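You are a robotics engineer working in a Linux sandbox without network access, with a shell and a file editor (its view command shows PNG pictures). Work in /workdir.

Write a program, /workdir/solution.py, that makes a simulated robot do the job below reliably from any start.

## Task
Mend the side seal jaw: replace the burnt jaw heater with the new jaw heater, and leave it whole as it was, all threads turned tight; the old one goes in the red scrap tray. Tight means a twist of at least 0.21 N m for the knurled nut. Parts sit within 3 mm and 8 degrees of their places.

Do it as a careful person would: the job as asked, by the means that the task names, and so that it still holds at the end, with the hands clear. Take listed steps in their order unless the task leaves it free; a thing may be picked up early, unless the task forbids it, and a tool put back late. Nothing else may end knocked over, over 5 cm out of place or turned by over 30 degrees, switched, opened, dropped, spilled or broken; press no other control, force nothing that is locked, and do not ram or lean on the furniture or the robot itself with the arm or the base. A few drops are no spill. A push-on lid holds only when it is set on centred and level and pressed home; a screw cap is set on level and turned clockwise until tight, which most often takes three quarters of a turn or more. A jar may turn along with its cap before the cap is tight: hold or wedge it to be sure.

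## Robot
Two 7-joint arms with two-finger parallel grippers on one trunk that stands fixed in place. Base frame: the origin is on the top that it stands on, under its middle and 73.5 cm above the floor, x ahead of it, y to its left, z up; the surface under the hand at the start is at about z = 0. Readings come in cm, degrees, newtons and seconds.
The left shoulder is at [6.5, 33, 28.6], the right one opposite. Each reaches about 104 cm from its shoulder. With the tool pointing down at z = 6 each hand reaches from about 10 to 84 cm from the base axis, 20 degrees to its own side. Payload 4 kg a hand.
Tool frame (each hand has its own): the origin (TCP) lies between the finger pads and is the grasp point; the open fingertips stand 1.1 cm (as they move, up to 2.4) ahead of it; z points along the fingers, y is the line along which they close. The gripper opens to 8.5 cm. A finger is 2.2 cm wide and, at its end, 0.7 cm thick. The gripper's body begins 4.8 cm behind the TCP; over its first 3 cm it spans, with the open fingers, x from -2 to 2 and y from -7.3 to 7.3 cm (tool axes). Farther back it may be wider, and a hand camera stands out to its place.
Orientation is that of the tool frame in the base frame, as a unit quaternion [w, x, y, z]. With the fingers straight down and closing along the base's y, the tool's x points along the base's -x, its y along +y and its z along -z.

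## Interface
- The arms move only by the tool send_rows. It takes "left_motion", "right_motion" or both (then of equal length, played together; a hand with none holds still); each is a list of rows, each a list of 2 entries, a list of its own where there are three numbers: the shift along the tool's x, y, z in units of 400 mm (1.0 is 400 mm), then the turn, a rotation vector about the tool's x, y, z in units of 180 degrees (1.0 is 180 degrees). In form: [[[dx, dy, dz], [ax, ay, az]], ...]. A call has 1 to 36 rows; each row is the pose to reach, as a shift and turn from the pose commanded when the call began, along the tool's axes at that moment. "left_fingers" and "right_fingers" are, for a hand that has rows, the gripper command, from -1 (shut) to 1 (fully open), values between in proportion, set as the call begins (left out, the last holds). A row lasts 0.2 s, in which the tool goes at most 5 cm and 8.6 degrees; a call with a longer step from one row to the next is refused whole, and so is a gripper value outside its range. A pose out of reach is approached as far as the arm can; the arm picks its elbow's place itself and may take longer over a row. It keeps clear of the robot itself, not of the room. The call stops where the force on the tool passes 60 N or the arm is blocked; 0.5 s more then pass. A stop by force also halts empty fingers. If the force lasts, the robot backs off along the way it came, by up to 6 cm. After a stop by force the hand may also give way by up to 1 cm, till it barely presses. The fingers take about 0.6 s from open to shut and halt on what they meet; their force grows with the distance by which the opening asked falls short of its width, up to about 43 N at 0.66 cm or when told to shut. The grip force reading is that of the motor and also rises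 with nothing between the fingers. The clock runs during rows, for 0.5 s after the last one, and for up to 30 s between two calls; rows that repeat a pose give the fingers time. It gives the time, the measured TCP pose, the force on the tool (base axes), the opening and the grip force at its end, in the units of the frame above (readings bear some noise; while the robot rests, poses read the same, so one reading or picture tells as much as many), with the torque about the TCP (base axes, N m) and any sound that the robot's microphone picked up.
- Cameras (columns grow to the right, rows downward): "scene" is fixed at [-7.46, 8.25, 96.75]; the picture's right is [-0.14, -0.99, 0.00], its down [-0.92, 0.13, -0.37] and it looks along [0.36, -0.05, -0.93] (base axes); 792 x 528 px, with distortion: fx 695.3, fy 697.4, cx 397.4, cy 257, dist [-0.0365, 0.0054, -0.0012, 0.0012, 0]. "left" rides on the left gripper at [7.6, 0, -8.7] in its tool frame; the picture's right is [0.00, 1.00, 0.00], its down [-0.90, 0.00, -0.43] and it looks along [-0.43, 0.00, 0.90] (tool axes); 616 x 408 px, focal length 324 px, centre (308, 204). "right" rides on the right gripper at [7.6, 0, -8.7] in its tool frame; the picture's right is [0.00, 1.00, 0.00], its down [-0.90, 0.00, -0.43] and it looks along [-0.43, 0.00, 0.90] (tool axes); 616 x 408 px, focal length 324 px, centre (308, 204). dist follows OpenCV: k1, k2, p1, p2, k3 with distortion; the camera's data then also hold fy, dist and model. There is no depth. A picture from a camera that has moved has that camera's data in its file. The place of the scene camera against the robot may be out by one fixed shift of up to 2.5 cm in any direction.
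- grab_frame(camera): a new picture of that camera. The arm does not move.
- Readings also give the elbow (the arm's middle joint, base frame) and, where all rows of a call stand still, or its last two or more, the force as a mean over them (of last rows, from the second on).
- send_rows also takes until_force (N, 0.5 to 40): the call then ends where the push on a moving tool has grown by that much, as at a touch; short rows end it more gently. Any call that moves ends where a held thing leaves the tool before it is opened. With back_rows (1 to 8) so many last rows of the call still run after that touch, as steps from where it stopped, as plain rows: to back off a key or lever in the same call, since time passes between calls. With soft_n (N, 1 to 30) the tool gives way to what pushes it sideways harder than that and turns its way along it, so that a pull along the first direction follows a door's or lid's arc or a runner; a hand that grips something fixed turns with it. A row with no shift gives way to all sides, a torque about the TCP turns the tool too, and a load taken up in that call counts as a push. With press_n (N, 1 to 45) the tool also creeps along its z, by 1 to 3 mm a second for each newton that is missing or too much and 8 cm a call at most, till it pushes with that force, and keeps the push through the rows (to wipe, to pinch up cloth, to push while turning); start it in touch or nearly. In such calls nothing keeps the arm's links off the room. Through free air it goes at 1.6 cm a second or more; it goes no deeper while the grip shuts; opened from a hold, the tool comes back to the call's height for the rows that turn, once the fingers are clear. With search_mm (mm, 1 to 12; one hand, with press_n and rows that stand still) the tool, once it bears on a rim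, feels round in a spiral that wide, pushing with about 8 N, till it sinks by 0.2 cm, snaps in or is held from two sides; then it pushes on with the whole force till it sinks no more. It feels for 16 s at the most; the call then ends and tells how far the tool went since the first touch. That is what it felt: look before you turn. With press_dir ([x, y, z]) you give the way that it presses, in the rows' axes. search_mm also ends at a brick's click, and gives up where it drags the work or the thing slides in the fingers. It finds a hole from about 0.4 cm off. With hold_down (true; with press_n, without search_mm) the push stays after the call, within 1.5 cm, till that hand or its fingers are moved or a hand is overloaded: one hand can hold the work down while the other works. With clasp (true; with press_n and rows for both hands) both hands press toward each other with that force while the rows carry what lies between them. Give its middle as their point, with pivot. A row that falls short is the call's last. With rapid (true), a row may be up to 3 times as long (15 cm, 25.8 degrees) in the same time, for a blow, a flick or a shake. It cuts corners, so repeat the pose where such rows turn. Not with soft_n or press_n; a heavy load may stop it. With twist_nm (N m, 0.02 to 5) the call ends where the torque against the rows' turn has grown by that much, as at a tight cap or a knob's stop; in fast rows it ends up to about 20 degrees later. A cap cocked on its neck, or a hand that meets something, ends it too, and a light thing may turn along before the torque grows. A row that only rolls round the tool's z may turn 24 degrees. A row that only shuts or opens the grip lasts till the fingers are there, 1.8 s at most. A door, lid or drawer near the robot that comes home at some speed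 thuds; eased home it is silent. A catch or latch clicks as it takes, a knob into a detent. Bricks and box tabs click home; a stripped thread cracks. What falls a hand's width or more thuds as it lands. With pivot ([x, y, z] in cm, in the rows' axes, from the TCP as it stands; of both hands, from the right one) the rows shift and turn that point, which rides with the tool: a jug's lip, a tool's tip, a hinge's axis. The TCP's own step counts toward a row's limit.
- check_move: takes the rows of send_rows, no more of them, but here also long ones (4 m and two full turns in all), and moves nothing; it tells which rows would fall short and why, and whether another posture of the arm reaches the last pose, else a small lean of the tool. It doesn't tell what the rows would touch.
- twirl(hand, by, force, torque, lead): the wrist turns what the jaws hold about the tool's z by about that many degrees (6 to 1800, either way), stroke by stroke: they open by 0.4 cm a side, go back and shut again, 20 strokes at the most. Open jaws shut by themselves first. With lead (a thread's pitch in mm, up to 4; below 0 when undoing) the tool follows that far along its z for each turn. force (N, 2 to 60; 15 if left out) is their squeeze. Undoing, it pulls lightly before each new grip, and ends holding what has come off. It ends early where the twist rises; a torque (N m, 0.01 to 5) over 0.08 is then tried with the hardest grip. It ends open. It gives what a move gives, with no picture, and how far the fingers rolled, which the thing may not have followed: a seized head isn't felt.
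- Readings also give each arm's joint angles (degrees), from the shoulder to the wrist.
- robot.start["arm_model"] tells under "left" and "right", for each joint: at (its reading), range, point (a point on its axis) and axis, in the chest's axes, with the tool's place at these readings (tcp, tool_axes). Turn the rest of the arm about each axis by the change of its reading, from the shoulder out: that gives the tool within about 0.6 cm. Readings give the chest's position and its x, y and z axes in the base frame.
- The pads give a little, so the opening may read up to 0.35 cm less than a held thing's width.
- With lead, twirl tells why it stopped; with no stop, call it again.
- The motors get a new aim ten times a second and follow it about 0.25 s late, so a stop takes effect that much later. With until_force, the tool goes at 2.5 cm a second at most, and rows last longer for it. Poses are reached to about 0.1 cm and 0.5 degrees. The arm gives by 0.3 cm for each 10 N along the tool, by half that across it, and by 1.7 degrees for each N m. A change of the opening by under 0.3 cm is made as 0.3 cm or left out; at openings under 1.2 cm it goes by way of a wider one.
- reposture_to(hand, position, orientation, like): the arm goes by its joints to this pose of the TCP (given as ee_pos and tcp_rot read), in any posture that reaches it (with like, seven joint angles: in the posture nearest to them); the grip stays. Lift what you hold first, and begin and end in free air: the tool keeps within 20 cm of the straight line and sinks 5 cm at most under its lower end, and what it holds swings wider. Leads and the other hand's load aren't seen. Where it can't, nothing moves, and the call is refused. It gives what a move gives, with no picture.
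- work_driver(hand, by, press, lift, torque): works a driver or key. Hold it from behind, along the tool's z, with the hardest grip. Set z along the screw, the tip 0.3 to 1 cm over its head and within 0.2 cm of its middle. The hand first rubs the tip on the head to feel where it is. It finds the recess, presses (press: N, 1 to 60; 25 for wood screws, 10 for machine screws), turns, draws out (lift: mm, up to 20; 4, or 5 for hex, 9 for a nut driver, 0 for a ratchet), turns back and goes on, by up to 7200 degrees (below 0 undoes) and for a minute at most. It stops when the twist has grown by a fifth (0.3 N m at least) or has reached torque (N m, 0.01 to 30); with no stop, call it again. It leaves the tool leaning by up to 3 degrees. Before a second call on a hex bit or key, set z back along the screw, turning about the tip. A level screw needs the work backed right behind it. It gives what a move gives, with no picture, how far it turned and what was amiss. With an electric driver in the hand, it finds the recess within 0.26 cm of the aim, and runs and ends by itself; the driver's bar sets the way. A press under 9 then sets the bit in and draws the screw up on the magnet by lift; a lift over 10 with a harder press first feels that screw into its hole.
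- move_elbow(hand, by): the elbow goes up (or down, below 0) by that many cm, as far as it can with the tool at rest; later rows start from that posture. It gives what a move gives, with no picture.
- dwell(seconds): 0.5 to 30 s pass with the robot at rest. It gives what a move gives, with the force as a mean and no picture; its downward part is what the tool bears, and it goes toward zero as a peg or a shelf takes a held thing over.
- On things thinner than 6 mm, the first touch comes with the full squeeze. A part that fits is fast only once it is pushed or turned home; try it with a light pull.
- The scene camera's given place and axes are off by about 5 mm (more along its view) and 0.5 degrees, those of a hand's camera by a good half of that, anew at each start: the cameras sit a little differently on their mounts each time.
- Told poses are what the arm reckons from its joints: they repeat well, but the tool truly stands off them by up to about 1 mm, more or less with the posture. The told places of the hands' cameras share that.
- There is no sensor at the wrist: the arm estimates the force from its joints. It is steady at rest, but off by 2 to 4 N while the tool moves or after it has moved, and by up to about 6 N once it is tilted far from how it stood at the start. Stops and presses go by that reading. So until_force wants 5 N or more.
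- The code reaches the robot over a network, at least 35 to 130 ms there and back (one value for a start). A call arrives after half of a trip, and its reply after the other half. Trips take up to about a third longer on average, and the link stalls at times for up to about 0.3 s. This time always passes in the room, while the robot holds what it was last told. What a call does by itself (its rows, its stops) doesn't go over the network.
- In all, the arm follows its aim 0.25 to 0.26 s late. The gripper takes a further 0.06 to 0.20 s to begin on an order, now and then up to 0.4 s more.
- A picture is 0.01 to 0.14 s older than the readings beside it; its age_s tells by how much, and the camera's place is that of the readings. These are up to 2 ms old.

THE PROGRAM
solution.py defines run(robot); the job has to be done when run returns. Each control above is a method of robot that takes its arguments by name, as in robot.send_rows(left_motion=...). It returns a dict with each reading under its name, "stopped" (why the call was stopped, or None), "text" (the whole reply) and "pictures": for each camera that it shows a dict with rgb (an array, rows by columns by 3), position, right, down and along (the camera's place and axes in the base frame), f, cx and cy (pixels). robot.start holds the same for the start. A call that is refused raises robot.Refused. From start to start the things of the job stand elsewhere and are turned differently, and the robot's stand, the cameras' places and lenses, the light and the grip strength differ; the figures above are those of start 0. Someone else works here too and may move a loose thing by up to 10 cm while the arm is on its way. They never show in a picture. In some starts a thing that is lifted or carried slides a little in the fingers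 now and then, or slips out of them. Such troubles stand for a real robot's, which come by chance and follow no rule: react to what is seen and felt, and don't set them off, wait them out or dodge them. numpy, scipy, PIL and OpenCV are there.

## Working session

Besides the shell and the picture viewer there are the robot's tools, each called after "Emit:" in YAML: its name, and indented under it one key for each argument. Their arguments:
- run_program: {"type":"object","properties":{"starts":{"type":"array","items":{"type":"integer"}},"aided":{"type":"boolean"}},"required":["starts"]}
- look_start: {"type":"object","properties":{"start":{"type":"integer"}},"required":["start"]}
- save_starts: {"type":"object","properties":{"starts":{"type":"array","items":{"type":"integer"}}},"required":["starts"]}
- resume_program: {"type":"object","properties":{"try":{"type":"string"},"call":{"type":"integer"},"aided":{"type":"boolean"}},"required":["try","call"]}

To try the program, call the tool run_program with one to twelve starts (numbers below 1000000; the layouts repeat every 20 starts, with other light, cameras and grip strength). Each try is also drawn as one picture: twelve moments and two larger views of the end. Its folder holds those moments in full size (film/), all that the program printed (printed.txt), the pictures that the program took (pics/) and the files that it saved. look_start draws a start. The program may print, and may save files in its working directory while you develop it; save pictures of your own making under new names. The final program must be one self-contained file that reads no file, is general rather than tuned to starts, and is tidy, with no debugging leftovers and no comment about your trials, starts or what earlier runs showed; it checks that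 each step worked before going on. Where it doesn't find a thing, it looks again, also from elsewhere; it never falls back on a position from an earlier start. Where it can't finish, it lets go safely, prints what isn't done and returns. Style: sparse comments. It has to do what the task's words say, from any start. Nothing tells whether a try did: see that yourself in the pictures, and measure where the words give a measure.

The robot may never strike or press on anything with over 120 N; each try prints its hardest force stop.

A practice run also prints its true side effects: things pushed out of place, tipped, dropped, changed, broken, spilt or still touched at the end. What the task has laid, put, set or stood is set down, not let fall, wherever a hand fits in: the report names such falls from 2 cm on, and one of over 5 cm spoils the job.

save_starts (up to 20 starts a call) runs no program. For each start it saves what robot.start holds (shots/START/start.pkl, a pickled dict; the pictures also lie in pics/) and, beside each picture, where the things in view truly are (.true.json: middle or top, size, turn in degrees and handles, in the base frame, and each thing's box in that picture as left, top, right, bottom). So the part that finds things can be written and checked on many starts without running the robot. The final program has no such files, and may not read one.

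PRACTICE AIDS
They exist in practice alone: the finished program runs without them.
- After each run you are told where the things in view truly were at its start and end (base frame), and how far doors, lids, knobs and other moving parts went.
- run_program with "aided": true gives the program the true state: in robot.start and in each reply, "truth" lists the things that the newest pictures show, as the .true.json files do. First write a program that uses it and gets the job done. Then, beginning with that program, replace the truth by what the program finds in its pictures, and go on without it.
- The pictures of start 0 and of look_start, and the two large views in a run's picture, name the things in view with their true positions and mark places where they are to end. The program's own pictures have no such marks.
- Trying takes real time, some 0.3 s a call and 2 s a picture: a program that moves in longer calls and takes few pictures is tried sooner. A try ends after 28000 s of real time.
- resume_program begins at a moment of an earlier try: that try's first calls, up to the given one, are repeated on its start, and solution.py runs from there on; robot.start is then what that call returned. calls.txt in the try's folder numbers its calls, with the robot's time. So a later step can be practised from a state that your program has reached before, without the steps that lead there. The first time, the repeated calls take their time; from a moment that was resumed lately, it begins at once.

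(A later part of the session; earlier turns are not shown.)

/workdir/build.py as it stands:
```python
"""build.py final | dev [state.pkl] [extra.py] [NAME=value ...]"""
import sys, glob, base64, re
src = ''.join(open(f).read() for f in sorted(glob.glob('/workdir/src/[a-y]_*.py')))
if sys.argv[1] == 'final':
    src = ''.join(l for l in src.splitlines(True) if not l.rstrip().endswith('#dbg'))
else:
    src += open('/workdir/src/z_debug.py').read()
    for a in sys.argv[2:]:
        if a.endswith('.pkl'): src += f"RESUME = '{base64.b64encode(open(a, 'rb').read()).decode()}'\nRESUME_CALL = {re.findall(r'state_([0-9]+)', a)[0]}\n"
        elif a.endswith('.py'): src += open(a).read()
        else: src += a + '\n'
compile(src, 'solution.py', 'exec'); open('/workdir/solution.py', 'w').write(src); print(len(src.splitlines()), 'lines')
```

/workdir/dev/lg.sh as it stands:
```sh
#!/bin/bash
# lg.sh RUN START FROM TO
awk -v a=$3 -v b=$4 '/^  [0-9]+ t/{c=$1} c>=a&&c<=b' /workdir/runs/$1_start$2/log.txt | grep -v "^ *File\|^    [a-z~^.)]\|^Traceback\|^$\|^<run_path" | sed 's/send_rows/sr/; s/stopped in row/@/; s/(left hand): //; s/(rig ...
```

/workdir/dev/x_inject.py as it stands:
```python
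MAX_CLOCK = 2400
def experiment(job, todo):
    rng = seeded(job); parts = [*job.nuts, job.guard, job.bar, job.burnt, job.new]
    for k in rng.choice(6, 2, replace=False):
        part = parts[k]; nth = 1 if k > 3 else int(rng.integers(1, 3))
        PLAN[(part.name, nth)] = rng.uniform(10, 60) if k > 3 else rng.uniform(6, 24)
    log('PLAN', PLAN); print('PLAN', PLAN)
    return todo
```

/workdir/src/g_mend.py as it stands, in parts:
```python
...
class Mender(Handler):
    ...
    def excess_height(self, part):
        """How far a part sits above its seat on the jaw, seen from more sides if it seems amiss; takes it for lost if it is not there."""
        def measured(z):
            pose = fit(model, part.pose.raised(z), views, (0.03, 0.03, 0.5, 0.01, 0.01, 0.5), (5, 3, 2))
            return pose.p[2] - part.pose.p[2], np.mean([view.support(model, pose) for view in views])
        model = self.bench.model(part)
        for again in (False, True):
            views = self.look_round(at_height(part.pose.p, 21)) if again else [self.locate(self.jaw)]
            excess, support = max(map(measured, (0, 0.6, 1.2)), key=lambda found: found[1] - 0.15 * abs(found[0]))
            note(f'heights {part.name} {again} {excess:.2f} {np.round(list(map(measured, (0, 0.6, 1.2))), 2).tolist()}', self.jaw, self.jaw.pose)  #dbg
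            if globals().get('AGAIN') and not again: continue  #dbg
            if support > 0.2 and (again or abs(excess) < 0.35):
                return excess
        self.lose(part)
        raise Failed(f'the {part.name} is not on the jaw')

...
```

Emit:
run_program:
  starts: [406,403,407,86,91,94]
  aided: true

```text
start 406: the program ran to its end; ended at 960 s after 465 calls; force stops 0; side effects: none; picture: runs/033_start406/film.png
truly, at the start (base frame, cm): side seal jaw middle [13.3, 3.5, 7.2], turned -71.0 degrees; jaw heater middle [36.4, -8.8, 5.0], turned -81.0 degrees; terminal bar middle [13.3, 3.5, 11.8], turned -71.0 degrees; heat guard middle [13.3, 3.5, 11.5], turned -71.0 degrees; knurled nut middle [11.7, 7.9, 13.7], turned -71.0 degrees; knurled nut middle [14.8, -0.8, 13.7], turned -71.0 degrees; leaflet middle [55.7, -1.0, 13.3], turned -90.0 degrees; heater holder middle [37.5, -15.5, 1.7], turned -81.0 degrees; scrap tray middle [20.5, -22.0, 2.5], turned -90.0 degrees
truly, at the end (base frame, cm): side seal jaw middle [13.3, 3.5, 7.2], turned -72.0 degrees; terminal bar middle [13.3, 3.5, 11.7], turned -72.0 degrees; heat guard middle [13.3, 3.4, 11.5], turned -72.0 degrees; knurled nut middle [11.8, 7.8, 13.7], turned 174.0 degrees; knurled nut middle [14.7, -0.9, 13.7], turned -168.0 degrees; burnt jaw heater middle [20.5, -23.9, 1.1], turned -122.0 degrees; red scrap tray top [20.5, -22.0, 0.4], turned -90.0 degrees; scrap tray middle [20.5, -22.0, 2.5], turned -90.0 degrees; heater holder middle [37.5, -15.5, 1.7], turned -81.0 degrees
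the first nut is not between the fingers; trying again
The heater is replaced and both nuts are tight.

start 403: the program ran to its end; ended at 851 s after 385 calls; force stops 0; side effects: none; picture: runs/033_start403/film.png
truly, at the start (base frame, cm): side seal jaw middle [31.4, 31.5, 7.2], turned -125.0 degrees; jaw heater middle [48.9, -6.4, 5.0], turned -100.0 degrees; jaw heater middle [30.2, 29.7, 7.2], turned -125.0 degrees; terminal bar middle [31.4, 31.5, 11.8], turned -125.0 degrees; heat guard middle [31.4, 31.5, 11.5], turned -125.0 degrees; knurled nut middle [34.1, 35.2, 13.7], turned -125.0 degrees; knurled nut middle [28.8, 27.7, 13.7], turned -125.0 degrees; burnt jaw heater middle [32.6, 33.2, 7.2], turned -125.0 degrees; red scrap tray top [30.5, -12.0, 0.4], turned -90.0 degrees; scrap tray middle [30.5, -12.0, 2.5], turned -90.0 degrees; heater holder middle [47.8, -13.0, 1.7], turned -100.0 degrees; leaflet middle [64.8, 20.2, 13.3], turned -94.0 degrees
truly, at the end (base frame, cm): side seal jaw middle [31.4, 31.5, 7.2], turned -125.0 degrees; jaw heater middle [32.7, 33.2, 7.2], turned -3.0 degrees; jaw heater middle [30.3, 29.8, 7.2], turned -125.0 degrees; terminal bar middle [31.5, 31.5, 11.7], turned -125.0 degrees; heat guard middle [31.5, 31.5, 11.5], turned -126.0 degrees; knurled nut middle [34.1, 35.3, 13.7], turned 114.0 degrees; knurled nut middle [28.8, 27.7, 13.7], turned 68.0 degrees; burnt jaw heater middle [30.3, -8.8, 1.1], turned 175.0 degrees; red scrap tray top [30.5, -12.0, 0.4], turned -90.0 degrees; leaflet middle [64.8, 20.2, 13.3], turned -94.0 degrees
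The heater is replaced and both nuts are tight.

start 407: the program ran to its end; ended at 899 s after 390 calls; force stops 0; side effects: none; picture: runs/033_start407/film.png
truly, at the start (base frame, cm): side seal jaw middle [22.2, 19.8, 7.2], turned -29.0 degrees; jaw heater middle [39.8, -10.3, 5.0], turned -79.0 degrees; jaw heater middle [24.0, 18.8, 7.2], turned -29.0 degrees; heat probe middle [22.2, 19.8, 7.9], turned -29.0 degrees; terminal bar middle [22.2, 19.8, 11.8], turned -29.0 degrees; heat guard middle [22.2, 19.8, 11.5], turned -29.0 degrees; knurled nut middle [18.2, 22.0, 13.7], turned -29.0 degrees; knurled nut middle [26.2, 17.6, 13.7], turned -29.0 degrees; burnt jaw heater middle [20.4, 20.8, 7.2], turned -29.0 degrees; leaflet middle [59.2, 5.8, 13.3], turned -89.0 degrees; heater holder middle [41.2, -16.9, 1.7], turned -79.0 degrees; scrap tray middle [25.5, -22.0, 2.5], turned -90.0 degrees; cup liner middle [43.0, 94.0, 2.0], turned -90.0 degrees; cup liner middle [36.0, 94.0, 2.0], turned -90.0 degrees
truly, at the end (base frame, cm): side seal jaw middle [22.2, 19.8, 7.2], turned -29.0 degrees; jaw heater middle [20.3, 20.9, 7.2], turned -141.0 degrees; jaw heater middle [24.1, 18.8, 7.2], turned -29.0 degrees; heat probe middle [22.2, 19.9, 7.9], turned -29.0 degrees; terminal bar middle [22.2, 19.9, 11.7], turned -29.0 degrees; heat guard middle [22.3, 19.9, 11.5], turned -28.0 degrees; knurled nut middle [18.2, 22.0, 13.7], turned 145.0 degrees; knurled nut middle [26.3, 17.6, 13.7], turned 143.0 degrees; burnt jaw heater middle [25.5, -23.2, 1.1], turned 145.0 degrees; red scrap tray top [25.5, -22.0, 0.4], turned -90.0 degrees; leaflet middle [59.2, 5.8, 13.3], turned -89.0 degrees
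The heater is replaced and both nuts are tight.

start 86: the program ran to its end; ended at 948 s after 442 calls; force stops 0; side effects: none; picture: runs/033_start86/film.png
truly, at the start (base frame, cm): side seal jaw middle [13.2, 3.5, 7.2], turned -71.0 degrees; jaw heater middle [36.4, -8.8, 5.0], turned -81.0 degrees; heat guard middle [13.2, 3.5, 11.5], turned -71.0 degrees; knurled nut middle [11.7, 7.9, 13.7], turned -71.0 degrees; knurled nut middle [14.8, -0.8, 13.7], turned -71.0 degrees; red scrap tray top [20.5, -22.0, 0.4], turned -90.0 degrees; heater holder middle [37.5, -15.5, 1.7], turned -81.0 degrees; leaflet middle [55.7, -1.0, 13.3], turned -90.0 degrees; scrap tray middle [20.5, -22.0, 2.5], turned -90.0 degrees
truly, at the end (base frame, cm): side seal jaw middle [13.3, 3.5, 7.2], turned -72.0 degrees; heat guard middle [13.3, 3.6, 11.5], turned -72.0 degrees; knurled nut middle [11.8, 7.9, 13.7], turned 176.0 degrees; knurled nut middle [14.7, -0.8, 13.7], turned -167.0 degrees; burnt jaw heater middle [20.4, -23.8, 1.1], turned -67.0 degrees; red scrap tray top [20.5, -22.0, 0.4], turned -90.0 degrees; scrap tray middle [20.5, -22.0, 2.5], turned -90.0 degrees; heater holder middle [37.5, -15.5, 1.7], turned -81.0 degrees
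The heater is replaced and both nuts are tight.

start 91: the program ran to its end; ended at 880 s after 377 calls; force stops 0; side effects: none; picture: runs/033_start91/film.png
truly, at the start (base frame, cm): side seal jaw middle [26.7, 13.1, 7.2], turned -129.0 degrees; jaw heater middle [45.6, -13.8, 5.0], turned -101.0 degrees; jaw heater middle [25.4, 11.4, 7.2], turned -129.0 degrees; heat probe middle [26.7, 13.1, 7.9], turned -129.0 degrees; heat guard middle [26.7, 13.1, 11.5], turned -129.0 degrees; knurled nut middle [29.5, 16.7, 13.7], turned -129.0 degrees; knurled nut middle [23.8, 9.5, 13.7], turned -129.0 degrees; burnt jaw heater middle [28.0, 14.7, 7.2], turned -129.0 degrees; leaflet middle [57.5, 22.4, 13.3], turned -79.0 degrees; scrap tray middle [25.5, -17.0, 2.5], turned -90.0 degrees; heater holder middle [44.3, -20.4, 1.7], turned -101.0 degrees
truly, at the end (base frame, cm): side seal jaw middle [26.7, 13.1, 7.2], turned -129.0 degrees; jaw heater middle [28.0, 14.7, 7.2], turned -180.0 degrees; jaw heater middle [25.4, 11.4, 7.2], turned -129.0 degrees; heat probe middle [26.7, 13.0, 7.9], turned -129.0 degrees; terminal bar middle [26.7, 13.0, 11.7], turned -129.0 degrees; heat guard middle [26.7, 13.0, 11.5], turned -129.0 degrees; knurled nut middle [29.5, 16.7, 13.7], turned 156.0 degrees; knurled nut middle [23.8, 9.5, 13.7], turned -18.0 degrees; scrap tray middle [25.5, -17.0, 2.5], turned -90.0 degrees; leaflet middle [57.5, 22.4, 13.3], turned -79.0 degrees
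The heater is replaced and both nuts are tight.

start 94: the program ran to its end; ended at 913 s after 403 calls; force stops 0; side effects: none; picture: runs/033_start94/film.png
truly, at the start (base frame, cm): side seal jaw middle [30.0, 30.4, 7.2], turned -111.0 degrees; jaw heater middle [42.3, -1.4, 5.0], turned -53.0 degrees; jaw heater middle [29.3, 28.5, 7.2], turned -111.0 degrees; heat probe middle [30.0, 30.4, 7.9], turned -111.0 degrees; terminal bar middle [30.0, 30.4, 11.8], turned -111.0 degrees; heat guard middle [30.0, 30.4, 11.5], turned -111.0 degrees; knurled nut middle [31.7, 34.7, 13.7], turned -111.0 degrees; knurled nut middle [28.4, 26.1, 13.7], turned -111.0 degrees; burnt jaw heater middle [30.8, 32.4, 7.2], turned -111.0 degrees; heater holder middle [46.4, -6.8, 1.7], turned -53.0 degrees; leaflet middle [53.6, 32.9, 13.3], turned -100.0 degrees; scrap tray middle [30.5, -7.0, 2.5], turned -90.0 degrees
truly, at the end (base frame, cm): side seal jaw middle [30.0, 30.5, 7.2], turned -111.0 degrees; jaw heater middle [30.8, 32.4, 7.2], turned 60.0 degrees; jaw heater middle [29.3, 28.5, 7.2], turned -111.0 degrees; heat probe middle [30.0, 30.5, 7.9], turned -111.0 degrees; terminal bar middle [30.1, 30.4, 11.7], turned -111.0 degrees; heat guard middle [30.1, 30.5, 11.5], turned -111.0 degrees; knurled nut middle [31.7, 34.8, 13.7], turned 155.0 degrees; knurled nut middle [28.4, 26.2, 13.7], turned 101.0 degrees; burnt jaw heater middle [30.5, -5.7, 1.1], turned 87.0 degrees; red scrap tray top [30.5, -7.0, 0.4], turned -90.0 degrees; leaflet middle [53.6, 32.9, 13.3], turned -100.0 degrees
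the arm fell short; trying again
the second nut is not between the fingers; trying again
The heater is replaced and both nuts are tight.
```

```bash
cd /workdir && for s in 406 403 407 86 91 94; do echo "== $s"; grep "^heights" runs/033_start$s/log.txt | sed 's/ jaw \[.*//; s/heights [a-z]* //' | python3 -c "
import sys
L=[l.split(' ',3) for l in sys.stdin]
for a,b in zip(L[::2],L[1::2]): print(a[0],a[2],max(x[1] for x in eval(a[3])),'| again',b[2],b[3].strip())
"; grep ^OOPS runs/033_start$s/log.txt; done; grep -h "^shows" runs/033_start406/log.txt | cut -c1-30; grep "burnt" runs/033_start91/log.txt | tail -1 | cut -c1-150; c=$(grep "OOPS the arm fell" runs/033_start94/log.txt | awk '{print $NF}'); dev/lg.sh 033 94 $((c-12)) $((c+2)) | cut -c1-175
```

```text
== 406
heater -0.06 0.63 | again -0.02 [[-0.03, 0.57], [-0.02, 0.58], [1.43, 0.18]]
bar -0.01 0.7 | again -0.12 [[-0.12, 0.82], [-0.12, 0.82], [1.42, 0.29]]
guard -0.00 0.63 | again -0.00 [[-0.01, 0.76], [-0.0, 0.76], [0.45, 0.24]]
nut 0.04 0.7 | again -0.03 [[-0.03, 0.65], [-0.03, 0.64], [1.12, 0.28]]
nut 0.03 0.79 | again -0.03 [[-0.03, 0.68], [-0.03, 0.68], [1.24, 0.3]]
nut 0.05 0.81 | again -0.03 [[-0.03, 0.69], [-0.03, 0.69], [1.2, 0.31]]
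nut -0.07 0.75 | again -0.01 [[-0.01, 0.66], [-0.0, 0.66], [1.21, 0.26]]
nut 0.09 0.69 | again -0.04 [[-0.04, 0.67], [-0.04, 0.66], [1.2, 0.24]]
OOPS the first nut is not between the fingers call 314
== 403
heater -0.09 0.73 | again -0.12 [[-0.12, 0.69], [-0.12, 0.69], [1.66, 0.25]]
bar -0.08 0.75 | again -0.13 [[-0.13, 0.79], [-0.13, 0.79], [1.41, 0.23]]
guard -0.00 0.88 | again -0.04 [[-0.04, 0.86], [-0.04, 0.86], [-0.04, 0.86]]
nut -0.05 0.74 | again -0.07 [[-0.07, 0.69], [-0.07, 0.69], [1.09, 0.24]]
nut -0.01 0.82 | again -0.08 [[-0.08, 0.62], [-0.08, 0.62], [1.1, 0.28]]
nut 0.01 0.67 | again -0.03 [[-0.03, 0.72], [-0.03, 0.73], [1.13, 0.26]]
nut 0.02 0.64 | again -0.06 [[-0.06, 0.66], [-0.06, 0.66], [1.09, 0.21]]
== 407
heater -0.06 0.71 | again -0.06 [[-0.06, 0.67], [-0.05, 0.66], [1.76, 0.22]]
bar -0.07 0.88 | again -0.11 [[-0.11, 0.79], [-0.11, 0.8], [1.39, 0.35]]
guard 0.00 0.93 | again -0.02 [[-0.02, 0.87], [-0.02, 0.87], [0.37, 0.36]]
nut -0.12 0.8 | again 0.01 [[0.01, 0.73], [0.0, 0.73], [0.99, 0.18]]
nut -0.13 0.86 | again -0.01 [[-0.01, 0.71], [-0.01, 0.7], [1.08, 0.25]]
nut -0.02 0.67 | again 0.02 [[0.02, 0.75], [0.02, 0.76], [1.22, 0.24]]
nut -0.02 0.73 | again -0.02 [[-0.03, 0.72], [-0.02, 0.73], [1.21, 0.23]]
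== 86
heater -0.08 0.69 | again -0.04 [[-0.04, 0.64], [-0.04, 0.64], [1.69, 0.23]]
bar -0.02 0.77 | again -0.09 [[-0.09, 0.86], [-0.09, 0.86], [1.48, 0.28]]
guard 0.08 0.76 | again 0.03 [[0.03, 0.92], [0.03, 0.93], [0.03, 0.93]]
nut 0.06 0.82 | again 0.03 [[0.03, 0.72], [0.04, 0.72], [1.27, 0.32]]
nut 0.00 0.79 | again -0.04 [[-0.05, 0.72], [-0.04, 0.72], [0.95, 0.26]]
nut -0.06 0.85 | again 0.03 [[0.02, 0.65], [0.03, 0.66], [1.31, 0.21]]
nut -0.10 0.92 | again 0.01 [[0.01, 0.73], [0.01, 0.73], [1.25, 0.27]]
== 91
heater 0.07 0.74 | again -0.10 [[-0.1, 0.66], [-0.1, 0.66], [1.61, 0.24]]
bar -0.08 0.88 | again -0.08 [[-0.08, 0.86], [-0.08, 0.86], [1.16, 0.34]]
guard -0.02 0.91 | again -0.00 [[-0.0, 0.91], [-0.0, 0.91], [-0.0, 0.9]]
nut 0.05 0.73 | again 0.01 [[0.0, 0.76], [0.01, 0.76], [1.24, 0.31]]
nut 0.06 0.76 | again -0.02 [[-0.02, 0.77], [-0.02, 0.77], [1.24, 0.29]]
nut 0.14 0.78 | again 0.03 [[0.02, 0.67], [0.03, 0.69], [1.28, 0.2]]
nut 0.07 0.8 | again -0.05 [[-0.05, 0.65], [-0.05, 0.65], [1.06, 0.24]]
== 94
heater -0.01 0.78 | again -0.04 [[-0.04, 0.6], [-0.04, 0.59], [1.65, 0.22]]
bar -0.09 0.82 | again -0.13 [[-0.13, 0.84], [-0.13, 0.84], [1.31, 0.35]]
guard -0.01 0.79 | again 0.01 [[0.01, 0.86], [0.01, 0.86], [0.01, 0.86]]
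nut 0.08 0.82 | again 0.03 [[0.03, 0.69], [0.03, 0.7], [1.21, 0.25]]
nut 0.01 0.89 | again -0.04 [[-0.04, 0.6], [-0.04, 0.6], [1.1, 0.27]]
nut 0.02 0.8 | again 0.00 [[0.0, 0.74], [0.01, 0.74], [1.14, 0.24]]
nut 0.01 0.79 | again 0.01 [[0.0, 0.68], [0.01, 0.69], [0.96, 0.27]]
OOPS the arm fell short call 205
OOPS the second nut is not between the fingers call 327
shows first nut 0.59 jaw [13.3
shows second nut 0.65 jaw [13.
shows heat guard 0.77 jaw [13.
shows terminal bar 0.91 jaw [1
shows burnt heater 0.66 jaw [1
shows new heater 0.59 heater h
shows terminal bar 0.95 termin
shows heat guard 0.84 heat gua
shows first nut 0.67 first nut
shows first nut 0.27 jaw [13.3
shows first nut 0.29 jaw [13.3
shows second nut 0.58 second n
shows second nut 0.64 jaw [13.
seen 59 True burnt heater [25.28, -18.64, 1.02] u [-0.03, 1.0, 0.04] score 0.71  err [-0.02, -0.04, -0.08] tilt 88
  193 t449.6 sr l n1 [30.75, 32.4, 20.98] yp[-181.0, 0.0] g8.53 F[0.0, 0.4, -0.3] J[99, -26, 76, 129, 28, 61, -38]   
  194 t449.6 grab_frame l n [30.75, 32.4, 20.98] yp[-181.0, 0.0] g8.53 F[0.0, 0.4, -0.3] J[99, -26, 76, 129, 28, 61, -38]   view 35
  195 t450.5 sr l n1 [30.74, 32.4, 21.63] yp[-181.0, 0.0] g8.53 F[-0.6, 1.0, 1.6] J[98, -26, 74, 128, 28, 63, -37]   
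  196 t454.1 sr l n15 [30.84, 32.44, 21.02] yp[79.0, -0.0] g8.53 F[-0.3, -2.8, 0.0] J[117, -54, 62, 128, 46, 86, 28]   
  197 t454.1 grab_frame l n [30.84, 32.44, 21.02] yp[79.0, -0.0] g8.53 F[-0.3, -2.8, 0.0] J[117, -54, 62, 128, 46, 86, 28]   view 36
heights new heater True -0.04 [[-0.04, 0.6], [-0.04, 0.59], [1.65, 0.22]] jaw [30.06, 30.44, -0.0] u [-0.0, 0.0, 1.0] score 0.00  err [0.06, 0.04, 0.0] tilt 0 dyaw 0.3
STEP fit the terminal bar call 197 t 454.1
  198 t461.0 sr l n26 [23.13, 11.44, 9.55] yp[-201.0, -0.0] g5.51 F[-0.3, -0.9, 1.3] J[175, -50, 95, 136, 63, 60, -101]   
  199 t462.0 sr l n1 [23.31, 11.2, 9.62] yp[-200.0, -0.0] g5.51 F[0.5, -0.1, -0.9] J[175, -50, 95, 136, 63, 60, -101]   
  200 t462.0 grab_frame l n [23.31, 11.2, 9.62] yp[-200.0, -0.0] g5.51 F[0.5, -0.1, -0.9] J[175, -50, 95, 136, 63, 60, -101]   view 37
sight terminal bar [23.16, 11.34, 0.81] u [-0.0, 0.0, 1.0] score 0.95 sup 0.97 err [0.06, -0.06, 0.01] tilt 0 dyaw 0.2
SHORT 201 reach, approached as far as the arm can: row 2 (row 2: joint 1 at its end (1 is at the shoulder); short by 1.9 cm and 1.0 degrees)
  201 t464.2 sr l n3 [23.36, 11.27, 9.63] yp[-200.0, 0.0] g5.05 F[0.5, 0.5, -1.1] J[175, -50, 95, 136, 63, 60, -101]   
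SHORT 202 reach, approached as far as the arm can: row 1 (row 1: joint 1 at its end (1 is at the shoulder); short by 1.6 cm and 0.0 degrees)
  202 t465.0 sr l n2 [23.41, 11.23, 9.42] yp[-200.0, 0.0] g5.05 F[0.9, -0.2, -0.1] J[175, -51, 95, 136, 63, 60, -102]   
SHORT 203 reach, approached as far as the arm can: row 1 (row 1: joint 1 at its end (1 is at the shoulder); short by 1.5 cm and 0.0 degrees)
  203 t465.8 sr l n2 [23.45, 11.18, 9.23] yp[-200.0, -0.0] g5.05 F[1.2, 0.9, -0.8] J[175, -51, 95, 136, 64, 60, -102]   
  204 t470.4 sr l n20 [23.39, 11.11, 38.08] yp[-200.0, -0.0] g5.05 F[-0.4, -1.0, 0.8] J[152, -32, 59, 99, 27, 97, -73]   
  205 t475.7 reposture_to l n [23.41, 11.11, 40.02] yp[-232.0, -0.0] g5.05 F[0.5, -0.8, -0.5] J[53, -5, 2, 94, 0, 91, 0]   
OOPS the arm fell short call 205
  206 t480.5 sr l n21 [23.06, 11.37, 9.59] yp[-21.0, -0.0] g5.51 F[-1.0, -0.7, 0.3] J[45, 19, -7, 134, 5, 28, 144]   
  207 t480.5 grab_frame l n [23.06, 11.37, 9.59] yp[-21.0, -0.0] g5.51 F[-1.0, -0.7, 0.3] J[45, 19, -7, 134, 5, 28, 144]   view 38
sight terminal bar [23.12, 11.34, 0.81] u [-0.0, 0.0, 1.0] score 0.96 sup 0.97 err [0.02, -0.06, 0.01] tilt 0 dyaw 0.3
```

```bash
cd /workdir && python3 - <<'E'
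p='/workdir/src/g_mend.py'; s=open(p).read()
old="            if support > 0.2 and (again or abs(excess) < 0.35):\n"
assert old in s
s=s.replace(old,"            if support > 0.3 and (again or support > 0.45 and abs(excess) < 0.35):\n")
open(p,'w').write(s)
E
python3 build.py dev dev/x_inject.py
```

```text
1646 lines
```

Emit:
run_program:
  starts: [121,122,125,128,129,132,135,137,138,139]
  aided: true

```text
start 121: the program ran to its end; ended at 1355 s after 635 calls; force stops 0; side effects: none; picture: runs/034_start121/film.png
truly, at the start (base frame, cm): side seal jaw middle [40.8, 9.5, 7.2], turned -115.0 degrees; jaw heater middle [51.0, -6.6, 5.0], turned -119.0 degrees; jaw heater middle [39.9, 7.6, 7.2], turned -115.0 degrees; terminal bar middle [40.8, 9.5, 11.8], turned -115.0 degrees; heat guard middle [40.8, 9.5, 11.5], turned -115.0 degrees; knurled nut middle [42.8, 13.6, 13.7], turned -115.0 degrees; knurled nut middle [38.9, 5.3, 13.7], turned -115.0 degrees; burnt jaw heater middle [41.7, 11.4, 7.2], turned -115.0 degrees; heater holder middle [47.8, -12.5, 1.7], turned -119.0 degrees; scrap tray middle [30.5, -17.0, 2.5], turned -90.0 degrees; leaflet middle [66.3, 9.5, 13.3], turned -89.0 degrees
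truly, at the end (base frame, cm): side seal jaw middle [40.8, 9.5, 7.2], turned -115.0 degrees; jaw heater middle [41.7, 11.5, 7.2], turned 169.0 degrees; jaw heater middle [40.0, 7.6, 7.2], turned -115.0 degrees; terminal bar middle [40.8, 9.6, 11.7], turned -115.0 degrees; heat guard middle [40.9, 9.5, 11.5], turned -115.0 degrees; knurled nut middle [42.7, 13.7, 13.7], turned -120.0 degrees; knurled nut middle [38.9, 5.4, 13.7], turned 80.0 degrees; burnt jaw heater middle [30.3, -18.9, 1.1], turned -152.0 degrees; red scrap tray top [30.5, -17.0, 0.4], turned -90.0 degrees; leaflet middle [66.3, 9.5, 13.3], turned -89.0 degrees; heater holder middle [47.8, -12.5, 1.7], turned -119.0 degrees; scrap tray middle [30.5, -17.0, 2.5], turned -90.0 degrees
PLAN {('heat guard', 2): 17.13571022758148, ('second nut', 2): 12.108112273433356}
the heat guard slipped out of the fingers; trying again
the second nut slipped out of the fingers; trying again
the second nut is nowhere to be seen; trying again
The heater is replaced and both nuts are tight.

start 122: the program ran to its end; ended at 1113 s after 494 calls; force stops 0; side effects: none; picture: runs/034_start122/film.png
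truly, at the start (base frame, cm): side seal jaw middle [29.0, 21.1, 7.2], turned -104.0 degrees; jaw heater middle [51.7, -11.1, 5.0], turned -98.0 degrees; jaw heater middle [28.5, 19.1, 7.2], turned -104.0 degrees; terminal bar middle [29.0, 21.1, 11.8], turned -104.0 degrees; heat guard middle [29.0, 21.1, 11.5], turned -104.0 degrees; knurled nut middle [30.1, 25.6, 13.7], turned -104.0 degrees; knurled nut middle [27.9, 16.7, 13.7], turned -104.0 degrees; burnt jaw heater middle [29.5, 23.2, 7.2], turned -104.0 degrees; red scrap tray top [30.5, -17.0, 0.4], turned -90.0 degrees; scrap tray middle [30.5, -17.0, 2.5], turned -90.0 degrees; heater holder middle [50.8, -17.7, 1.7], turned -98.0 degrees; leaflet middle [64.4, 22.5, 13.3], turned -92.0 degrees
truly, at the end (base frame, cm): side seal jaw middle [29.0, 21.1, 7.2], turned -105.0 degrees; jaw heater middle [29.6, 23.2, 7.2], turned -7.0 degrees; jaw heater middle [28.5, 19.1, 7.2], turned -105.0 degrees; terminal bar middle [29.0, 21.1, 11.7], turned -105.0 degrees; heat guard middle [29.0, 21.1, 11.5], turned -105.0 degrees; knurled nut middle [30.1, 25.6, 13.7], turned 173.0 degrees; knurled nut middle [27.8, 16.7, 13.7], turned -6.0 degrees; burnt jaw heater middle [33.3, -21.0, 1.1], turned 154.0 degrees; red scrap tray top [30.4, -17.1, 0.4], turned -90.0 degrees; leaflet middle [64.4, 22.5, 13.3], turned -92.0 degrees
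PLAN {('burnt heater', 1): 57.19121587373174, ('heat guard', 2): 21.542578971501477}
the burnt heater slipped out of the fingers; trying again
the new heater slipped out of the fingers; trying again
the heat guard slipped out of the fingers; trying again
the heat guard did not meet the table; trying again
the arm fell short; trying again
The heater is replaced and both nuts are tight.

start 125: the program ran to its end; ended at 1007 s after 458 calls; force stops 0; side effects: none; picture: runs/034_start125/film.png
truly, at the start (base frame, cm): side seal jaw middle [29.7, 9.3, 7.2], turned -120.0 degrees; jaw heater middle [46.7, -4.4, 5.0], turned -97.0 degrees; terminal bar middle [29.7, 9.3, 11.8], turned -120.0 degrees; heat guard middle [29.7, 9.3, 11.5], turned -120.0 degrees; knurled nut middle [32.0, 13.2, 13.7], turned -120.0 degrees; knurled nut middle [27.4, 5.3, 13.7], turned -120.0 degrees; red scrap tray top [30.5, -17.0, 0.4], turned -90.0 degrees; scrap tray middle [30.5, -17.0, 2.5], turned -90.0 degrees; heater holder middle [45.9, -11.1, 1.7], turned -97.0 degrees; leaflet middle [64.9, 3.1, 13.3], turned -86.0 degrees
truly, at the end (base frame, cm): side seal jaw middle [29.6, 9.3, 7.2], turned -121.0 degrees; terminal bar middle [29.5, 9.3, 11.7], turned -121.0 degrees; heat guard middle [29.7, 9.2, 11.5], turned -121.0 degrees; knurled nut middle [32.0, 13.2, 13.7], turned 143.0 degrees; knurled nut middle [27.2, 5.3, 13.7], turned 133.0 degrees; burnt jaw heater middle [30.4, -18.8, 1.1], turned -137.0 degrees; red scrap tray top [30.5, -17.0, 0.4], turned -90.0 degrees; heater holder middle [45.9, -11.1, 1.7], turned -97.0 degrees; scrap tray middle [30.5, -17.0, 2.5], turned -90.0 degrees; leaflet middle [64.9, 3.1, 13.3],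 turned -86.0 degrees
PLAN {('new heater', 1): 27.261014095814208, ('heat guard', 2): 10.734110462873943}
the new heater slipped out of the fingers; trying again
the new heater is not between the fingers; trying again
the heat guard slipped out of the fingers; trying again
the heat guard slipped out of the fingers; trying again
The heater is replaced and both nuts are tight.

start 128: the program ran to its end; ended at 934 s after 414 calls; force stops 0; side effects: none; picture: runs/034_start128/film.png
truly, at the start (base frame, cm): side seal jaw middle [35.0, 11.6, 7.2], turned -90.0 degrees; jaw heater middle [43.0, -3.1, 5.0], turned -105.0 degrees; jaw heater middle [35.0, 9.5, 7.2], turned -90.0 degrees; terminal bar middle [35.0, 11.6, 11.8], turned -90.0 degrees; heat guard middle [35.0, 11.6, 11.5], turned -90.0 degrees; knurled nut middle [35.0, 16.2, 13.7], turned -90.0 degrees; knurled nut middle [35.1, 7.0, 13.7], turned -90.0 degrees; red scrap tray top [25.5, -12.0, 0.4], turned -90.0 degrees; heater holder middle [41.3, -9.7, 1.7], turned -105.0 degrees; scrap tray middle [25.5, -12.0, 2.5], turned -90.0 degrees; leaflet middle [60.6, 19.9, 13.3], turned -87.0 degrees
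truly, at the end (base frame, cm): side seal jaw middle [35.1, 11.6, 7.2], turned -90.0 degrees; jaw heater middle [35.1, 9.5, 7.2], turned -90.0 degrees; terminal bar middle [35.1, 11.5, 11.7], turned -90.0 degrees; heat guard middle [35.1, 11.5, 11.5], turned -90.0 degrees; knurled nut middle [35.0, 16.2, 13.7], turned 158.0 degrees; knurled nut middle [35.1, 7.0, 13.7], turned -4.0 degrees; burnt jaw heater middle [25.5, -12.8, 1.1], turned -179.0 degrees; red scrap tray top [25.5, -12.3, 0.4], turned -90.0 degrees; leaflet middle [60.6, 19.9, 13.3], turned -87.0 degrees; heater holder middle [41.3, -9.7, 1.7], turned -105.0 degrees; scrap tray middle [25.5, -12.3, 2.5], turned -90.0 degrees
PLAN {('new heater', 1): 12.158177412035073, ('burnt heater', 1): 58.43830944345288}
the burnt heater slipped out of the fingers; trying again
the new heater slipped out of the fingers; trying again
the new heater slipped out of the fingers; trying again
the heat guard slipped out of the fingers; trying again
The heater is replaced and both nuts are tight.

start 129: the program ran to its end; ended at 849 s after 353 calls; force stops 0; side effects: none; picture: runs/034_start129/film.png
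truly, at the start (base frame, cm): side seal jaw middle [22.7, 16.3, 7.2], turned -138.0 degrees; jaw heater middle [51.0, -9.7, 5.0], turned -118.0 degrees; jaw heater middle [21.2, 14.9, 7.2], turned -138.0 degrees; heat probe middle [22.7, 16.3, 7.9], turned -138.0 degrees; heat guard middle [22.7, 16.3, 11.5], turned -138.0 degrees; knurled nut middle [26.1, 19.4, 13.7], turned -138.0 degrees; knurled nut middle [19.4, 13.2, 13.7], turned -138.0 degrees; burnt jaw heater middle [24.3, 17.7, 7.2], turned -138.0 degrees; red scrap tray top [30.5, -12.0, 0.4], turned -90.0 degrees; leaflet middle [59.0, 20.8, 13.3], turned -94.0 degrees; scrap tray middle [30.5, -12.0, 2.5], turned -90.0 degrees; heater holder middle [47.8, -15.7, 1.7], turned -118.0 degrees
truly, at the end (base frame, cm): side seal jaw middle [22.5, 16.3, 7.2], turned -136.0 degrees; jaw heater middle [24.0, 17.8, 7.2], turned -101.0 degrees; jaw heater middle [20.9, 14.8, 7.2], turned -136.0 degrees; heat probe middle [22.4, 16.3, 7.9], turned -136.0 degrees; terminal bar middle [22.5, 16.3, 11.7], turned -135.0 degrees; heat guard middle [22.4, 16.2, 11.5], turned -136.0 degrees; knurled nut middle [25.8, 19.5, 13.7], turned 48.0 degrees; knurled nut middle [19.2, 13.1, 13.7], turned -21.0 degrees; burnt jaw heater middle [30.5, -14.4, 1.1], turned -38.0 degrees; red scrap tray top [30.5, -12.0, 0.4], turned -90.0 degrees; scrap tray middle [30.5, -12.0, 2.5], turned -90.0 degrees; leaflet middle [59.0, 20.8, 13.3], turned -94.0 degrees
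PLAN {('terminal bar', 1): 20.61691072572551, ('heat guard', 1): 21.048929341858962}
the heat guard slipped out of the fingers; trying again
the terminal bar slipped out of the fingers; trying again
The heater is replaced and both nuts are tight.

start 132: the program ran to its end; ended at 946 s after 485 calls; force stops 0; side effects: none; picture: runs/034_start132/film.png
truly, at the start (base frame, cm): side seal jaw middle [42.2, 4.0, 7.2], turned -106.0 degrees; jaw heater middle [40.2, -14.6, 5.0], turned -68.0 degrees; jaw heater middle [41.6, 2.0, 7.2], turned -106.0 degrees; heat probe middle [42.2, 4.0, 7.9], turned -106.0 degrees; terminal bar middle [42.2, 4.0, 11.8], turned -106.0 degrees; heat guard middle [42.2, 4.0, 11.5], turned -106.0 degrees; knurled nut middle [43.5, 8.4, 13.7], turned -106.0 degrees; knurled nut middle [40.9, -0.4, 13.7], turned -106.0 degrees; burnt jaw heater middle [42.8, 6.0, 7.2], turned -106.0 degrees; heater holder middle [42.7, -20.8, 1.7], turned -68.0 degrees; leaflet middle [60.5, 9.6, 13.3], turned -90.0 degrees; scrap tray middle [22.7, -6.9, 2.5], turned 47.0 degrees
truly, at the end (base frame, cm): side seal jaw middle [42.1, 4.0, 7.2], turned -106.0 degrees; jaw heater middle [42.7, 5.9, 7.2], turned -120.0 degrees; jaw heater middle [41.6, 1.9, 7.2], turned -106.0 degrees; heat probe middle [42.2, 4.0, 7.9], turned -106.0 degrees; terminal bar middle [42.2, 4.0, 11.8], turned -106.0 degrees; heat guard middle [38.8, 11.3, 2.1], turned -114.0 degrees; knurled nut middle [41.2, 18.3, 0.8], turned -178.0 degrees; knurled nut middle [32.3, 7.5, 0.8], turned -44.0 degrees; leaflet middle [60.5, 9.6, 13.3], turned -90.0 degrees; scrap tray middle [22.7, -6.9, 2.5], turned 47.0 degrees
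PLAN {('burnt heater', 1): 11.570834895847728, ('heat guard', 2): 18.31357456781886}
the burnt heater slipped out of the fingers; trying again
the heat guard is not between the fingers; trying again
the heat guard slipped out of the fingers; trying again
the fingers did not close on the heat guard; trying again
the fingers did not close on the heat guard; trying again
the fingers did not close on the heat guard; trying again
the fingers did not close on the heat guard; trying again
the fingers did not close on the heat guard; trying again
the fingers did not close on the heat guard; trying again
Stopped: it fails again and again. Not done: fit the heat guard; fit the first nut; fit the second nut.

start 135: the program ran to its end; ended at 1084 s after 463 calls; force stops 0; side effects: none; picture: runs/034_start135/film.png
truly, at the start (base frame, cm): side seal jaw middle [33.4, 0.2, 7.2], turned -168.0 degrees; jaw heater middle [47.0, -16.3, 5.0], turned -107.0 degrees; jaw heater middle [31.4, -0.2, 7.2], turned -168.0 degrees; heat guard middle [33.4, 0.2, 11.5], turned -168.0 degrees; knurled nut middle [37.9, 1.2, 13.7], turned -168.0 degrees; knurled nut middle [28.9, -0.8, 13.7], turned -168.0 degrees; burnt jaw heater middle [35.5, 0.6, 7.2], turned -168.0 degrees; red scrap tray top [30.5, -27.0, 0.4], turned -90.0 degrees; scrap tray middle [30.5, -27.0, 2.5], turned -90.0 degrees; heater holder middle [45.0, -22.8, 1.7], turned -107.0 degrees; leaflet middle [63.0, -5.0, 13.3], turned -94.0 degrees
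truly, at the end (base frame, cm): side seal jaw middle [33.4, 0.1, 7.2], turned -168.0 degrees; jaw heater middle [35.4, 0.5, 7.2], turned -37.0 degrees; jaw heater middle [31.3, -0.3, 7.2], turned -168.0 degrees; heat probe middle [33.4, 0.1, 7.9], turned -168.0 degrees; heat guard middle [33.4, 0.1, 11.5], turned -168.0 degrees; knurled nut middle [37.9, 1.1, 13.7], turned -164.0 degrees; knurled nut middle [28.9, -0.8, 13.7], turned -173.0 degrees; burnt jaw heater middle [30.4, -28.7, 1.1], turned 22.0 degrees; red scrap tray top [30.5, -27.0, 0.4], turned -90.0 degrees; leaflet middle [63.0, -5.0, 13.3], turned -94.0 degrees; heater holder middle [45.0, -22.8, 1.7], turned -107.0 degrees; scrap tray middle [30.5, -27.0, 2.5], turned -90.0 degrees
PLAN {('terminal bar', 1): 20.066734923611207, ('second nut', 1): 14.354249374701281}
the second nut slipped out of the fingers; trying again
the terminal bar slipped out of the fingers; trying again
the new heater slipped out of the fingers; trying again
the first nut is not between the fingers; trying again
the second nut is not between the fingers; trying again
there is no room for the second nut; trying again
The heater is replaced and both nuts are tight.

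start 137: the program ran to its end; ended at 930 s after 433 calls; force stops 0; side effects: none; picture: runs/034_start137/film.png
truly, at the start (base frame, cm): side seal jaw middle [33.4, 11.4, 7.2], turned -117.0 degrees; jaw heater middle [41.8, -17.9, 5.0], turned -84.0 degrees; terminal bar middle [33.4, 11.4, 11.8], turned -117.0 degrees; heat guard middle [33.4, 11.4, 11.5], turned -117.0 degrees; knurled nut middle [35.5, 15.5, 13.7], turned -117.0 degrees; knurled nut middle [31.3, 7.3, 13.7], turned -117.0 degrees; red scrap tray top [29.2, -11.0, 0.4], turned 85.0 degrees; scrap tray middle [29.2, -11.0, 2.5], turned 85.0 degrees; leaflet middle [61.2, -1.4, 13.3], turned -89.0 degrees; heater holder middle [42.6, -24.6, 1.7], turned -84.0 degrees
truly, at the end (base frame, cm): side seal jaw middle [33.3, 11.4, 7.2], turned -117.0 degrees; terminal bar middle [33.3, 11.4, 11.8], turned -116.0 degrees; heat guard middle [33.3, 11.4, 11.6], turned -116.0 degrees; knurled nut middle [21.3, 9.3, 0.8], turned -65.0 degrees; burnt jaw heater middle [28.8, -12.9, 1.1], turned -167.0 degrees; red scrap tray top [29.2, -11.0, 0.4], turned 85.0 degrees; leaflet middle [61.2, -1.4, 13.3], turned -89.0 degrees; scrap tray middle [29.2, -11.0, 2.5], turned 85.0 degrees; heater holder middle [42.6, -24.6, 1.7], turned -84.0 degrees
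PLAN {('new heater', 1): 48.457444295244066, ('first nut', 2): 21.098886394580333}
the first nut is not between the fingers; trying again
the first nut slipped out of the fingers; trying again
the fingers cannot get at the first nut; trying again
the fingers cannot get at the first nut; trying again
the fingers cannot get at the first nut; trying again
the fingers cannot get at the first nut; trying again
the fingers cannot get at the first nut; trying again
the fingers cannot get at the first nut; trying again
Stopped: it fails again and again. Not done: fit the first nut; fit the second nut.

start 138: the program ran to its end; ended at 847 s after 378 calls; force stops 0; side effects: none; picture: runs/034_start138/film.png
truly, at the start (base frame, cm): side seal jaw middle [30.6, 30.0, 7.2], turned -47.0 degrees; jaw heater middle [46.7, -1.5, 5.0], turned -93.0 degrees; jaw heater middle [32.0, 28.4, 7.2], turned -47.0 degrees; heat probe middle [30.6, 30.0, 7.9], turned -47.0 degrees; heat guard middle [30.6, 30.0, 11.5], turned -47.0 degrees; knurled nut middle [27.5, 33.4, 13.7], turned -47.0 degrees; knurled nut middle [33.7, 26.6, 13.7], turned -47.0 degrees; burnt jaw heater middle [29.2, 31.5, 7.2], turned -47.0 degrees; red scrap tray top [33.1, 0.2, 0.4], turned 75.0 degrees; scrap tray middle [33.1, 0.2, 2.5], turned 75.0 degrees; heater holder middle [46.3, -8.2, 1.7], turned -93.0 degrees; leaflet middle [59.8, 24.9, 13.3], turned -84.0 degrees
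truly, at the end (base frame, cm): side seal jaw middle [30.6, 30.0, 7.2], turned -47.0 degrees; jaw heater middle [29.1, 31.5, 7.2], turned -132.0 degrees; jaw heater middle [32.0, 28.4, 7.2], turned -47.0 degrees; heat probe middle [30.6, 30.0, 7.9], turned -47.0 degrees; heat guard middle [30.6, 29.9, 11.5], turned -47.0 degrees; knurled nut middle [27.5, 33.3, 13.7], turned 179.0 degrees; knurled nut middle [33.7, 26.6, 13.7], turned 135.0 degrees; burnt jaw heater middle [33.4, 2.0, 1.1], turned -12.0 degrees; red scrap tray top [33.1, 0.2, 0.4], turned 75.0 degrees; leaflet middle [59.8, 24.9, 13.3], turned -84.0 degrees; scrap tray middle [33.1, 0.2, 2.5], turned 75.0 degrees
PLAN {('burnt heater', 1): 14.418671147521614, ('new heater', 1): 45.69930686175062}
the burnt heater slipped out of the fingers; trying again
the new heater slipped out of the fingers; trying again
The heater is replaced and both nuts are tight.

start 139: the program ran to its end; ended at 790 s after 356 calls; force stops 0; side effects: none; picture: runs/034_start139/film.png
truly, at the start (base frame, cm): side seal jaw middle [25.5, 3.2, 7.2], turned -45.0 degrees; jaw heater middle [37.5, -12.7, 5.0], turned -97.0 degrees; jaw heater middle [27.0, 1.7, 7.2], turned -45.0 degrees; heat probe middle [25.5, 3.2, 7.9], turned -45.0 degrees; heat guard middle [25.5, 3.2, 11.5], turned -45.0 degrees; knurled nut middle [22.2, 6.5, 13.7], turned -45.0 degrees; knurled nut middle [28.7, -0.1, 13.7], turned -45.0 degrees; burnt jaw heater middle [24.0, 4.7, 7.2], turned -45.0 degrees; red scrap tray top [25.5, -17.0, 0.4], turned -90.0 degrees; heater holder middle [36.7, -19.4, 1.7], turned -97.0 degrees; scrap tray middle [25.5, -17.0, 2.5], turned -90.0 degrees; leaflet middle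 [56.4, 24.6, 13.3], turned -102.0 degrees
truly, at the end (base frame, cm): side seal jaw middle [25.5, 3.2, 7.2], turned -46.0 degrees; jaw heater middle [24.1, 4.7, 7.2], turned -91.0 degrees; jaw heater middle [27.0, 1.7, 7.2], turned -46.0 degrees; heat probe middle [25.5, 3.2, 7.9], turned -46.0 degrees; heat guard middle [25.5, 3.1, 11.5], turned -46.0 degrees; knurled nut middle [22.3, 6.5, 13.7], turned -139.0 degrees; knurled nut middle [28.7, -0.1, 13.7], turned 54.0 degrees; scrap tray middle [25.5, -17.0, 2.5], turned -90.0 degrees; heater holder middle [36.7, -19.4, 1.7], turned -97.0 degrees; leaflet middle [56.4, 24.6, 13.3], turned -102.0 degrees
PLAN {('burnt heater', 1): 11.407770036336437, ('new heater', 1): 56.17825279917422}
the burnt heater slipped out of the fingers; trying again
The heater is replaced and both nuts are tight.
```

```bash
cd /workdir && grep "^OOPS" runs/034_start132/log.txt | head -5; c=$(grep "OOPS the fingers did not close" runs/034_start132/log.txt | head -1 | awk '{print $NF}'); dev/lg.sh 034 132 $((c-12)) $c | sed 's/ J\[[^]]*\]//' | cut -c1-150; grep -B3 "^OOPS the fingers did" runs/034_start132/log.txt | grep " g[0-9]" | awk 'NR%3==1' | sed 's/ F\[.*//' ; echo; c=$(grep "OOPS the fingers cannot" runs/034_start137/log.txt | head -1 | awk '{print $NF}'); dev/lg.sh 034 137 $((c-3)) $c | sed 's/ J\[[^]]*\]//' | cut -c1-150
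```

```text
OOPS the burnt heater slipped out of the fingers call 169
OOPS the heat guard is not between the fingers call 262
OOPS the heat guard slipped out of the fingers call 278
OOPS the fingers did not close on the heat guard call 310
OOPS the fingers did not close on the heat guard call 341
  298 t624.8 sr l n15 [37.91, 11.59, 14.09] yp[-214.0, -0.0] g8.51 F[1.7, 1.3, 0.3]   
  299 t624.8 grab_frame l n [37.91, 11.59, 14.09] yp[-214.0, -0.0] g8.51 F[1.7, 1.3, 0.3]   view 62
  300 t628.2 sr l n14 [37.91, 11.55, 17.34] yp[46.0, -0.0] g8.51 F[0.8, 1.7, -0.3]   
  301 t629.0 sr l n1 [37.92, 11.69, 16.91] yp[46.0, -0.0] g8.51 F[1.2, 0.8, -0.8]   
  302 t629.0 grab_frame l n [37.92, 11.69, 16.91] yp[46.0, -0.0] g8.51 F[1.2, 0.8, -0.8]   view 63
examine heat guard [37.97, 11.58, 2.02] u [-0.32, 0.14, 0.94] score 0.85 sup 0.92 err [0.07, -0.02, -0.08] tilt 21 dyaw 0.6
leaning heat guard [37.98, 11.58, 2.03] u [-0.33, 0.14, 0.93] score 0.85 sup 0.93 err [0.08, -0.02, -0.07] tilt 21 dyaw 0.6
seen 108 True heat guard [37.97, 11.58, 2.02] u [-0.32, 0.14, 0.94] score 0.85  err [0.07, -0.02, -0.08] tilt 21 dyaw 0.6
  303 t634.1 sr l n1 [37.93, 11.67, 17.38] yp[46.0, -0.0] g8.51 F[-0.1, 0.2, -0.7]   
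  304 t635.3 sr l n3 [39.45, 14.78, 17.45] yp[66.0, 0.0] g7.11 F[0.3, 0.7, -0.5]   
  305 t637.0 sr l n6 [39.31, 14.84, 7.22] yp[67.0, 0.0] g7.11 F[0.5, 0.3, -1.7]   
  306 t639.0 sr l n7 [39.34, 14.74, 3.84] yp[67.0, 0.0] g7.11 F[0.0, 1.5, 0.2] until_force   
  307 t639.0 grab_frame l n [39.34, 14.74, 3.84] yp[67.0, 0.0] g7.11 F[0.0, 1.5, 0.2]   view 64
shows heat guard 0.95 heat guard [37.94, 11.57, 2.02] u [-0.32, 0.14, 0.94] score 0.90 sup 0.95 err [0.04, -0.03, -0.08] tilt 21 dyaw 0.5
  308 t641.3 sr l n1 [39.36, 14.72, 3.89] yp[67.0, -0.0] g4.73 F[-0.5, 1.9, 2.6]   
  309 t642.4 sr l n1 [39.42, 14.75, 3.82] yp[67.0, -0.0] g7.11 F[0.8, 1.1, 0.4]   
  310 t643.8 sr l n4 [39.34, 14.73, 7.81] yp[67.0, -0.0] g7.11 F[-0.2, 0.8, -1.7]   
OOPS the fingers did not close on the heat guard call 310
  308 t641.3 send_rows l n1 [39.36, 14.72, 3.89] yp[67.0, -0.0] g4.73
  339 t698.0 send_rows l n1 [39.65, 14.79, 3.83] yp[66.0, -1.0] g4.76
  370 t749.9 send_rows l n1 [39.73, 14.71, 3.87] yp[-114.0, 0.0] g4.73
  406 t811.0 send_rows l n1 [40.0, 14.9, 3.62] yp[-114.0, 25.0] g4.93
  444 t875.9 send_rows l n1 [39.94, 14.63, 4.02] yp[-114.0, 25.0] g4.73
  482 t940.0 send_rows l n1 [40.22, 14.45, 3.6] yp[-114.0, 25.0] g4.93

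  354 t751.1 sr l n4 [39.9, 9.83, 21.63] yp[-215.0, -0.0] g8.51 F[1.6, -0.6, -1.7]   
  355 t754.8 sr l n15 [52.4, 1.28, 29.95] yp[-114.0, 0.0] g8.51 F[-0.5, -0.7, 0.1]   
  356 t755.6 sr l n1 [52.16, 1.29, 29.59] yp[-114.0, 0.0] g8.51 F[-0.2, -1.0, 0.0]   
  357 t755.6 grab_frame l n [52.16, 1.29, 29.59] yp[-114.0, 0.0] g8.51 F[-0.2, -1.0, 0.0]   view 88
examine first nut [52.61, 0.8, 1.35] u [-1.0, 0.07, 0.0] score 0.47 sup 0.72 err [31.31, -8.5, 0.55] tilt 0 BIG
leaning first nut [52.56, 1.54, 1.68] u [-0.99, 0.01, 0.11] score 0.48 sup 0.70 err [31.26, -7.76, 0.88] tilt 0 BIG
seen 21 True first nut [52.61, 0.8, 1.35] u [-1.0, 0.07, 0.0] score 0.47  err [31.31, -8.5, 0.55] tilt 0 BIG
OOPS the fingers cannot get at the first nut call 357
```

```bash
cd /workdir && python3 dev/vw.py 034 132 62,64 1 2 && cp /tmp/m.png /tmp/m1.png && python3 dev/vw.py 034 137 86,87 1 2 && python3 -c "
import cv2,numpy as np
cv2.imwrite('/tmp/m.png',np.vstack([cv2.imread('/tmp/m1.png'),cv2.imread('/tmp/m.png')]))"; grep "^seen\|^candidate" runs/034_start137/log.txt | tail -9 | cut -c1-130; c=$(grep "OOPS the first nut slipped" runs/034_start137/log.txt | head -1 | awk '{print $NF}'); grep INJECT runs/034_start137/log.txt
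```

```text
seen 21 True first nut [52.24, 1.29, 1.35] u [-1.0, 0.05, 0.0] score 0.43  err [30.94, -8.01, 0.55] tilt 0 BIG
seen 21 True first nut [52.61, 0.8, 1.35] u [-1.0, 0.07, 0.0] score 0.47  err [31.31, -8.5, 0.55] tilt 0 BIG
seen 22 True first nut [52.44, -1.01, 1.35] u [-1.0, 0.07, 0.0] score 0.44  err [31.14, -10.31, 0.55] tilt 0 BIG
seen 21 True first nut [52.46, -0.4, 1.35] u [-1.0, 0.07, 0.0] score 0.42  err [31.16, -9.7, 0.55] tilt 0 BIG
seen 21 True first nut [52.57, 0.76, 1.35] u [-1.0, 0.05, 0.0] score 0.44  err [31.27, -8.54, 0.55] tilt 0 BIG
seen 21 True first nut [52.59, 0.92, 1.35] u [-1.0, 0.05, 0.0] score 0.42  err [31.29, -8.38, 0.55] tilt 0 BIG
candidate first nut [52.22, 1.01, 1.35] u [-1.0, 0.05, 0.0] score 0.39 sup 0.44 err [30.92, -8.29, 0.55] tilt 0 BIG
seen 22 True first nut [52.53, -0.16, 1.35] u [-1.0, 0.06, 0.0] score 0.43  err [31.23, -9.46, 0.55] tilt 0 BIG
seen 21 True first nut [52.45, -0.69, 1.35] u [-1.0, 0.07, 0.0] score 0.43  err [31.15, -9.99, 0.55] tilt 0 BIG
INJECT first nut [36.2, 18.6, 17.0]
```

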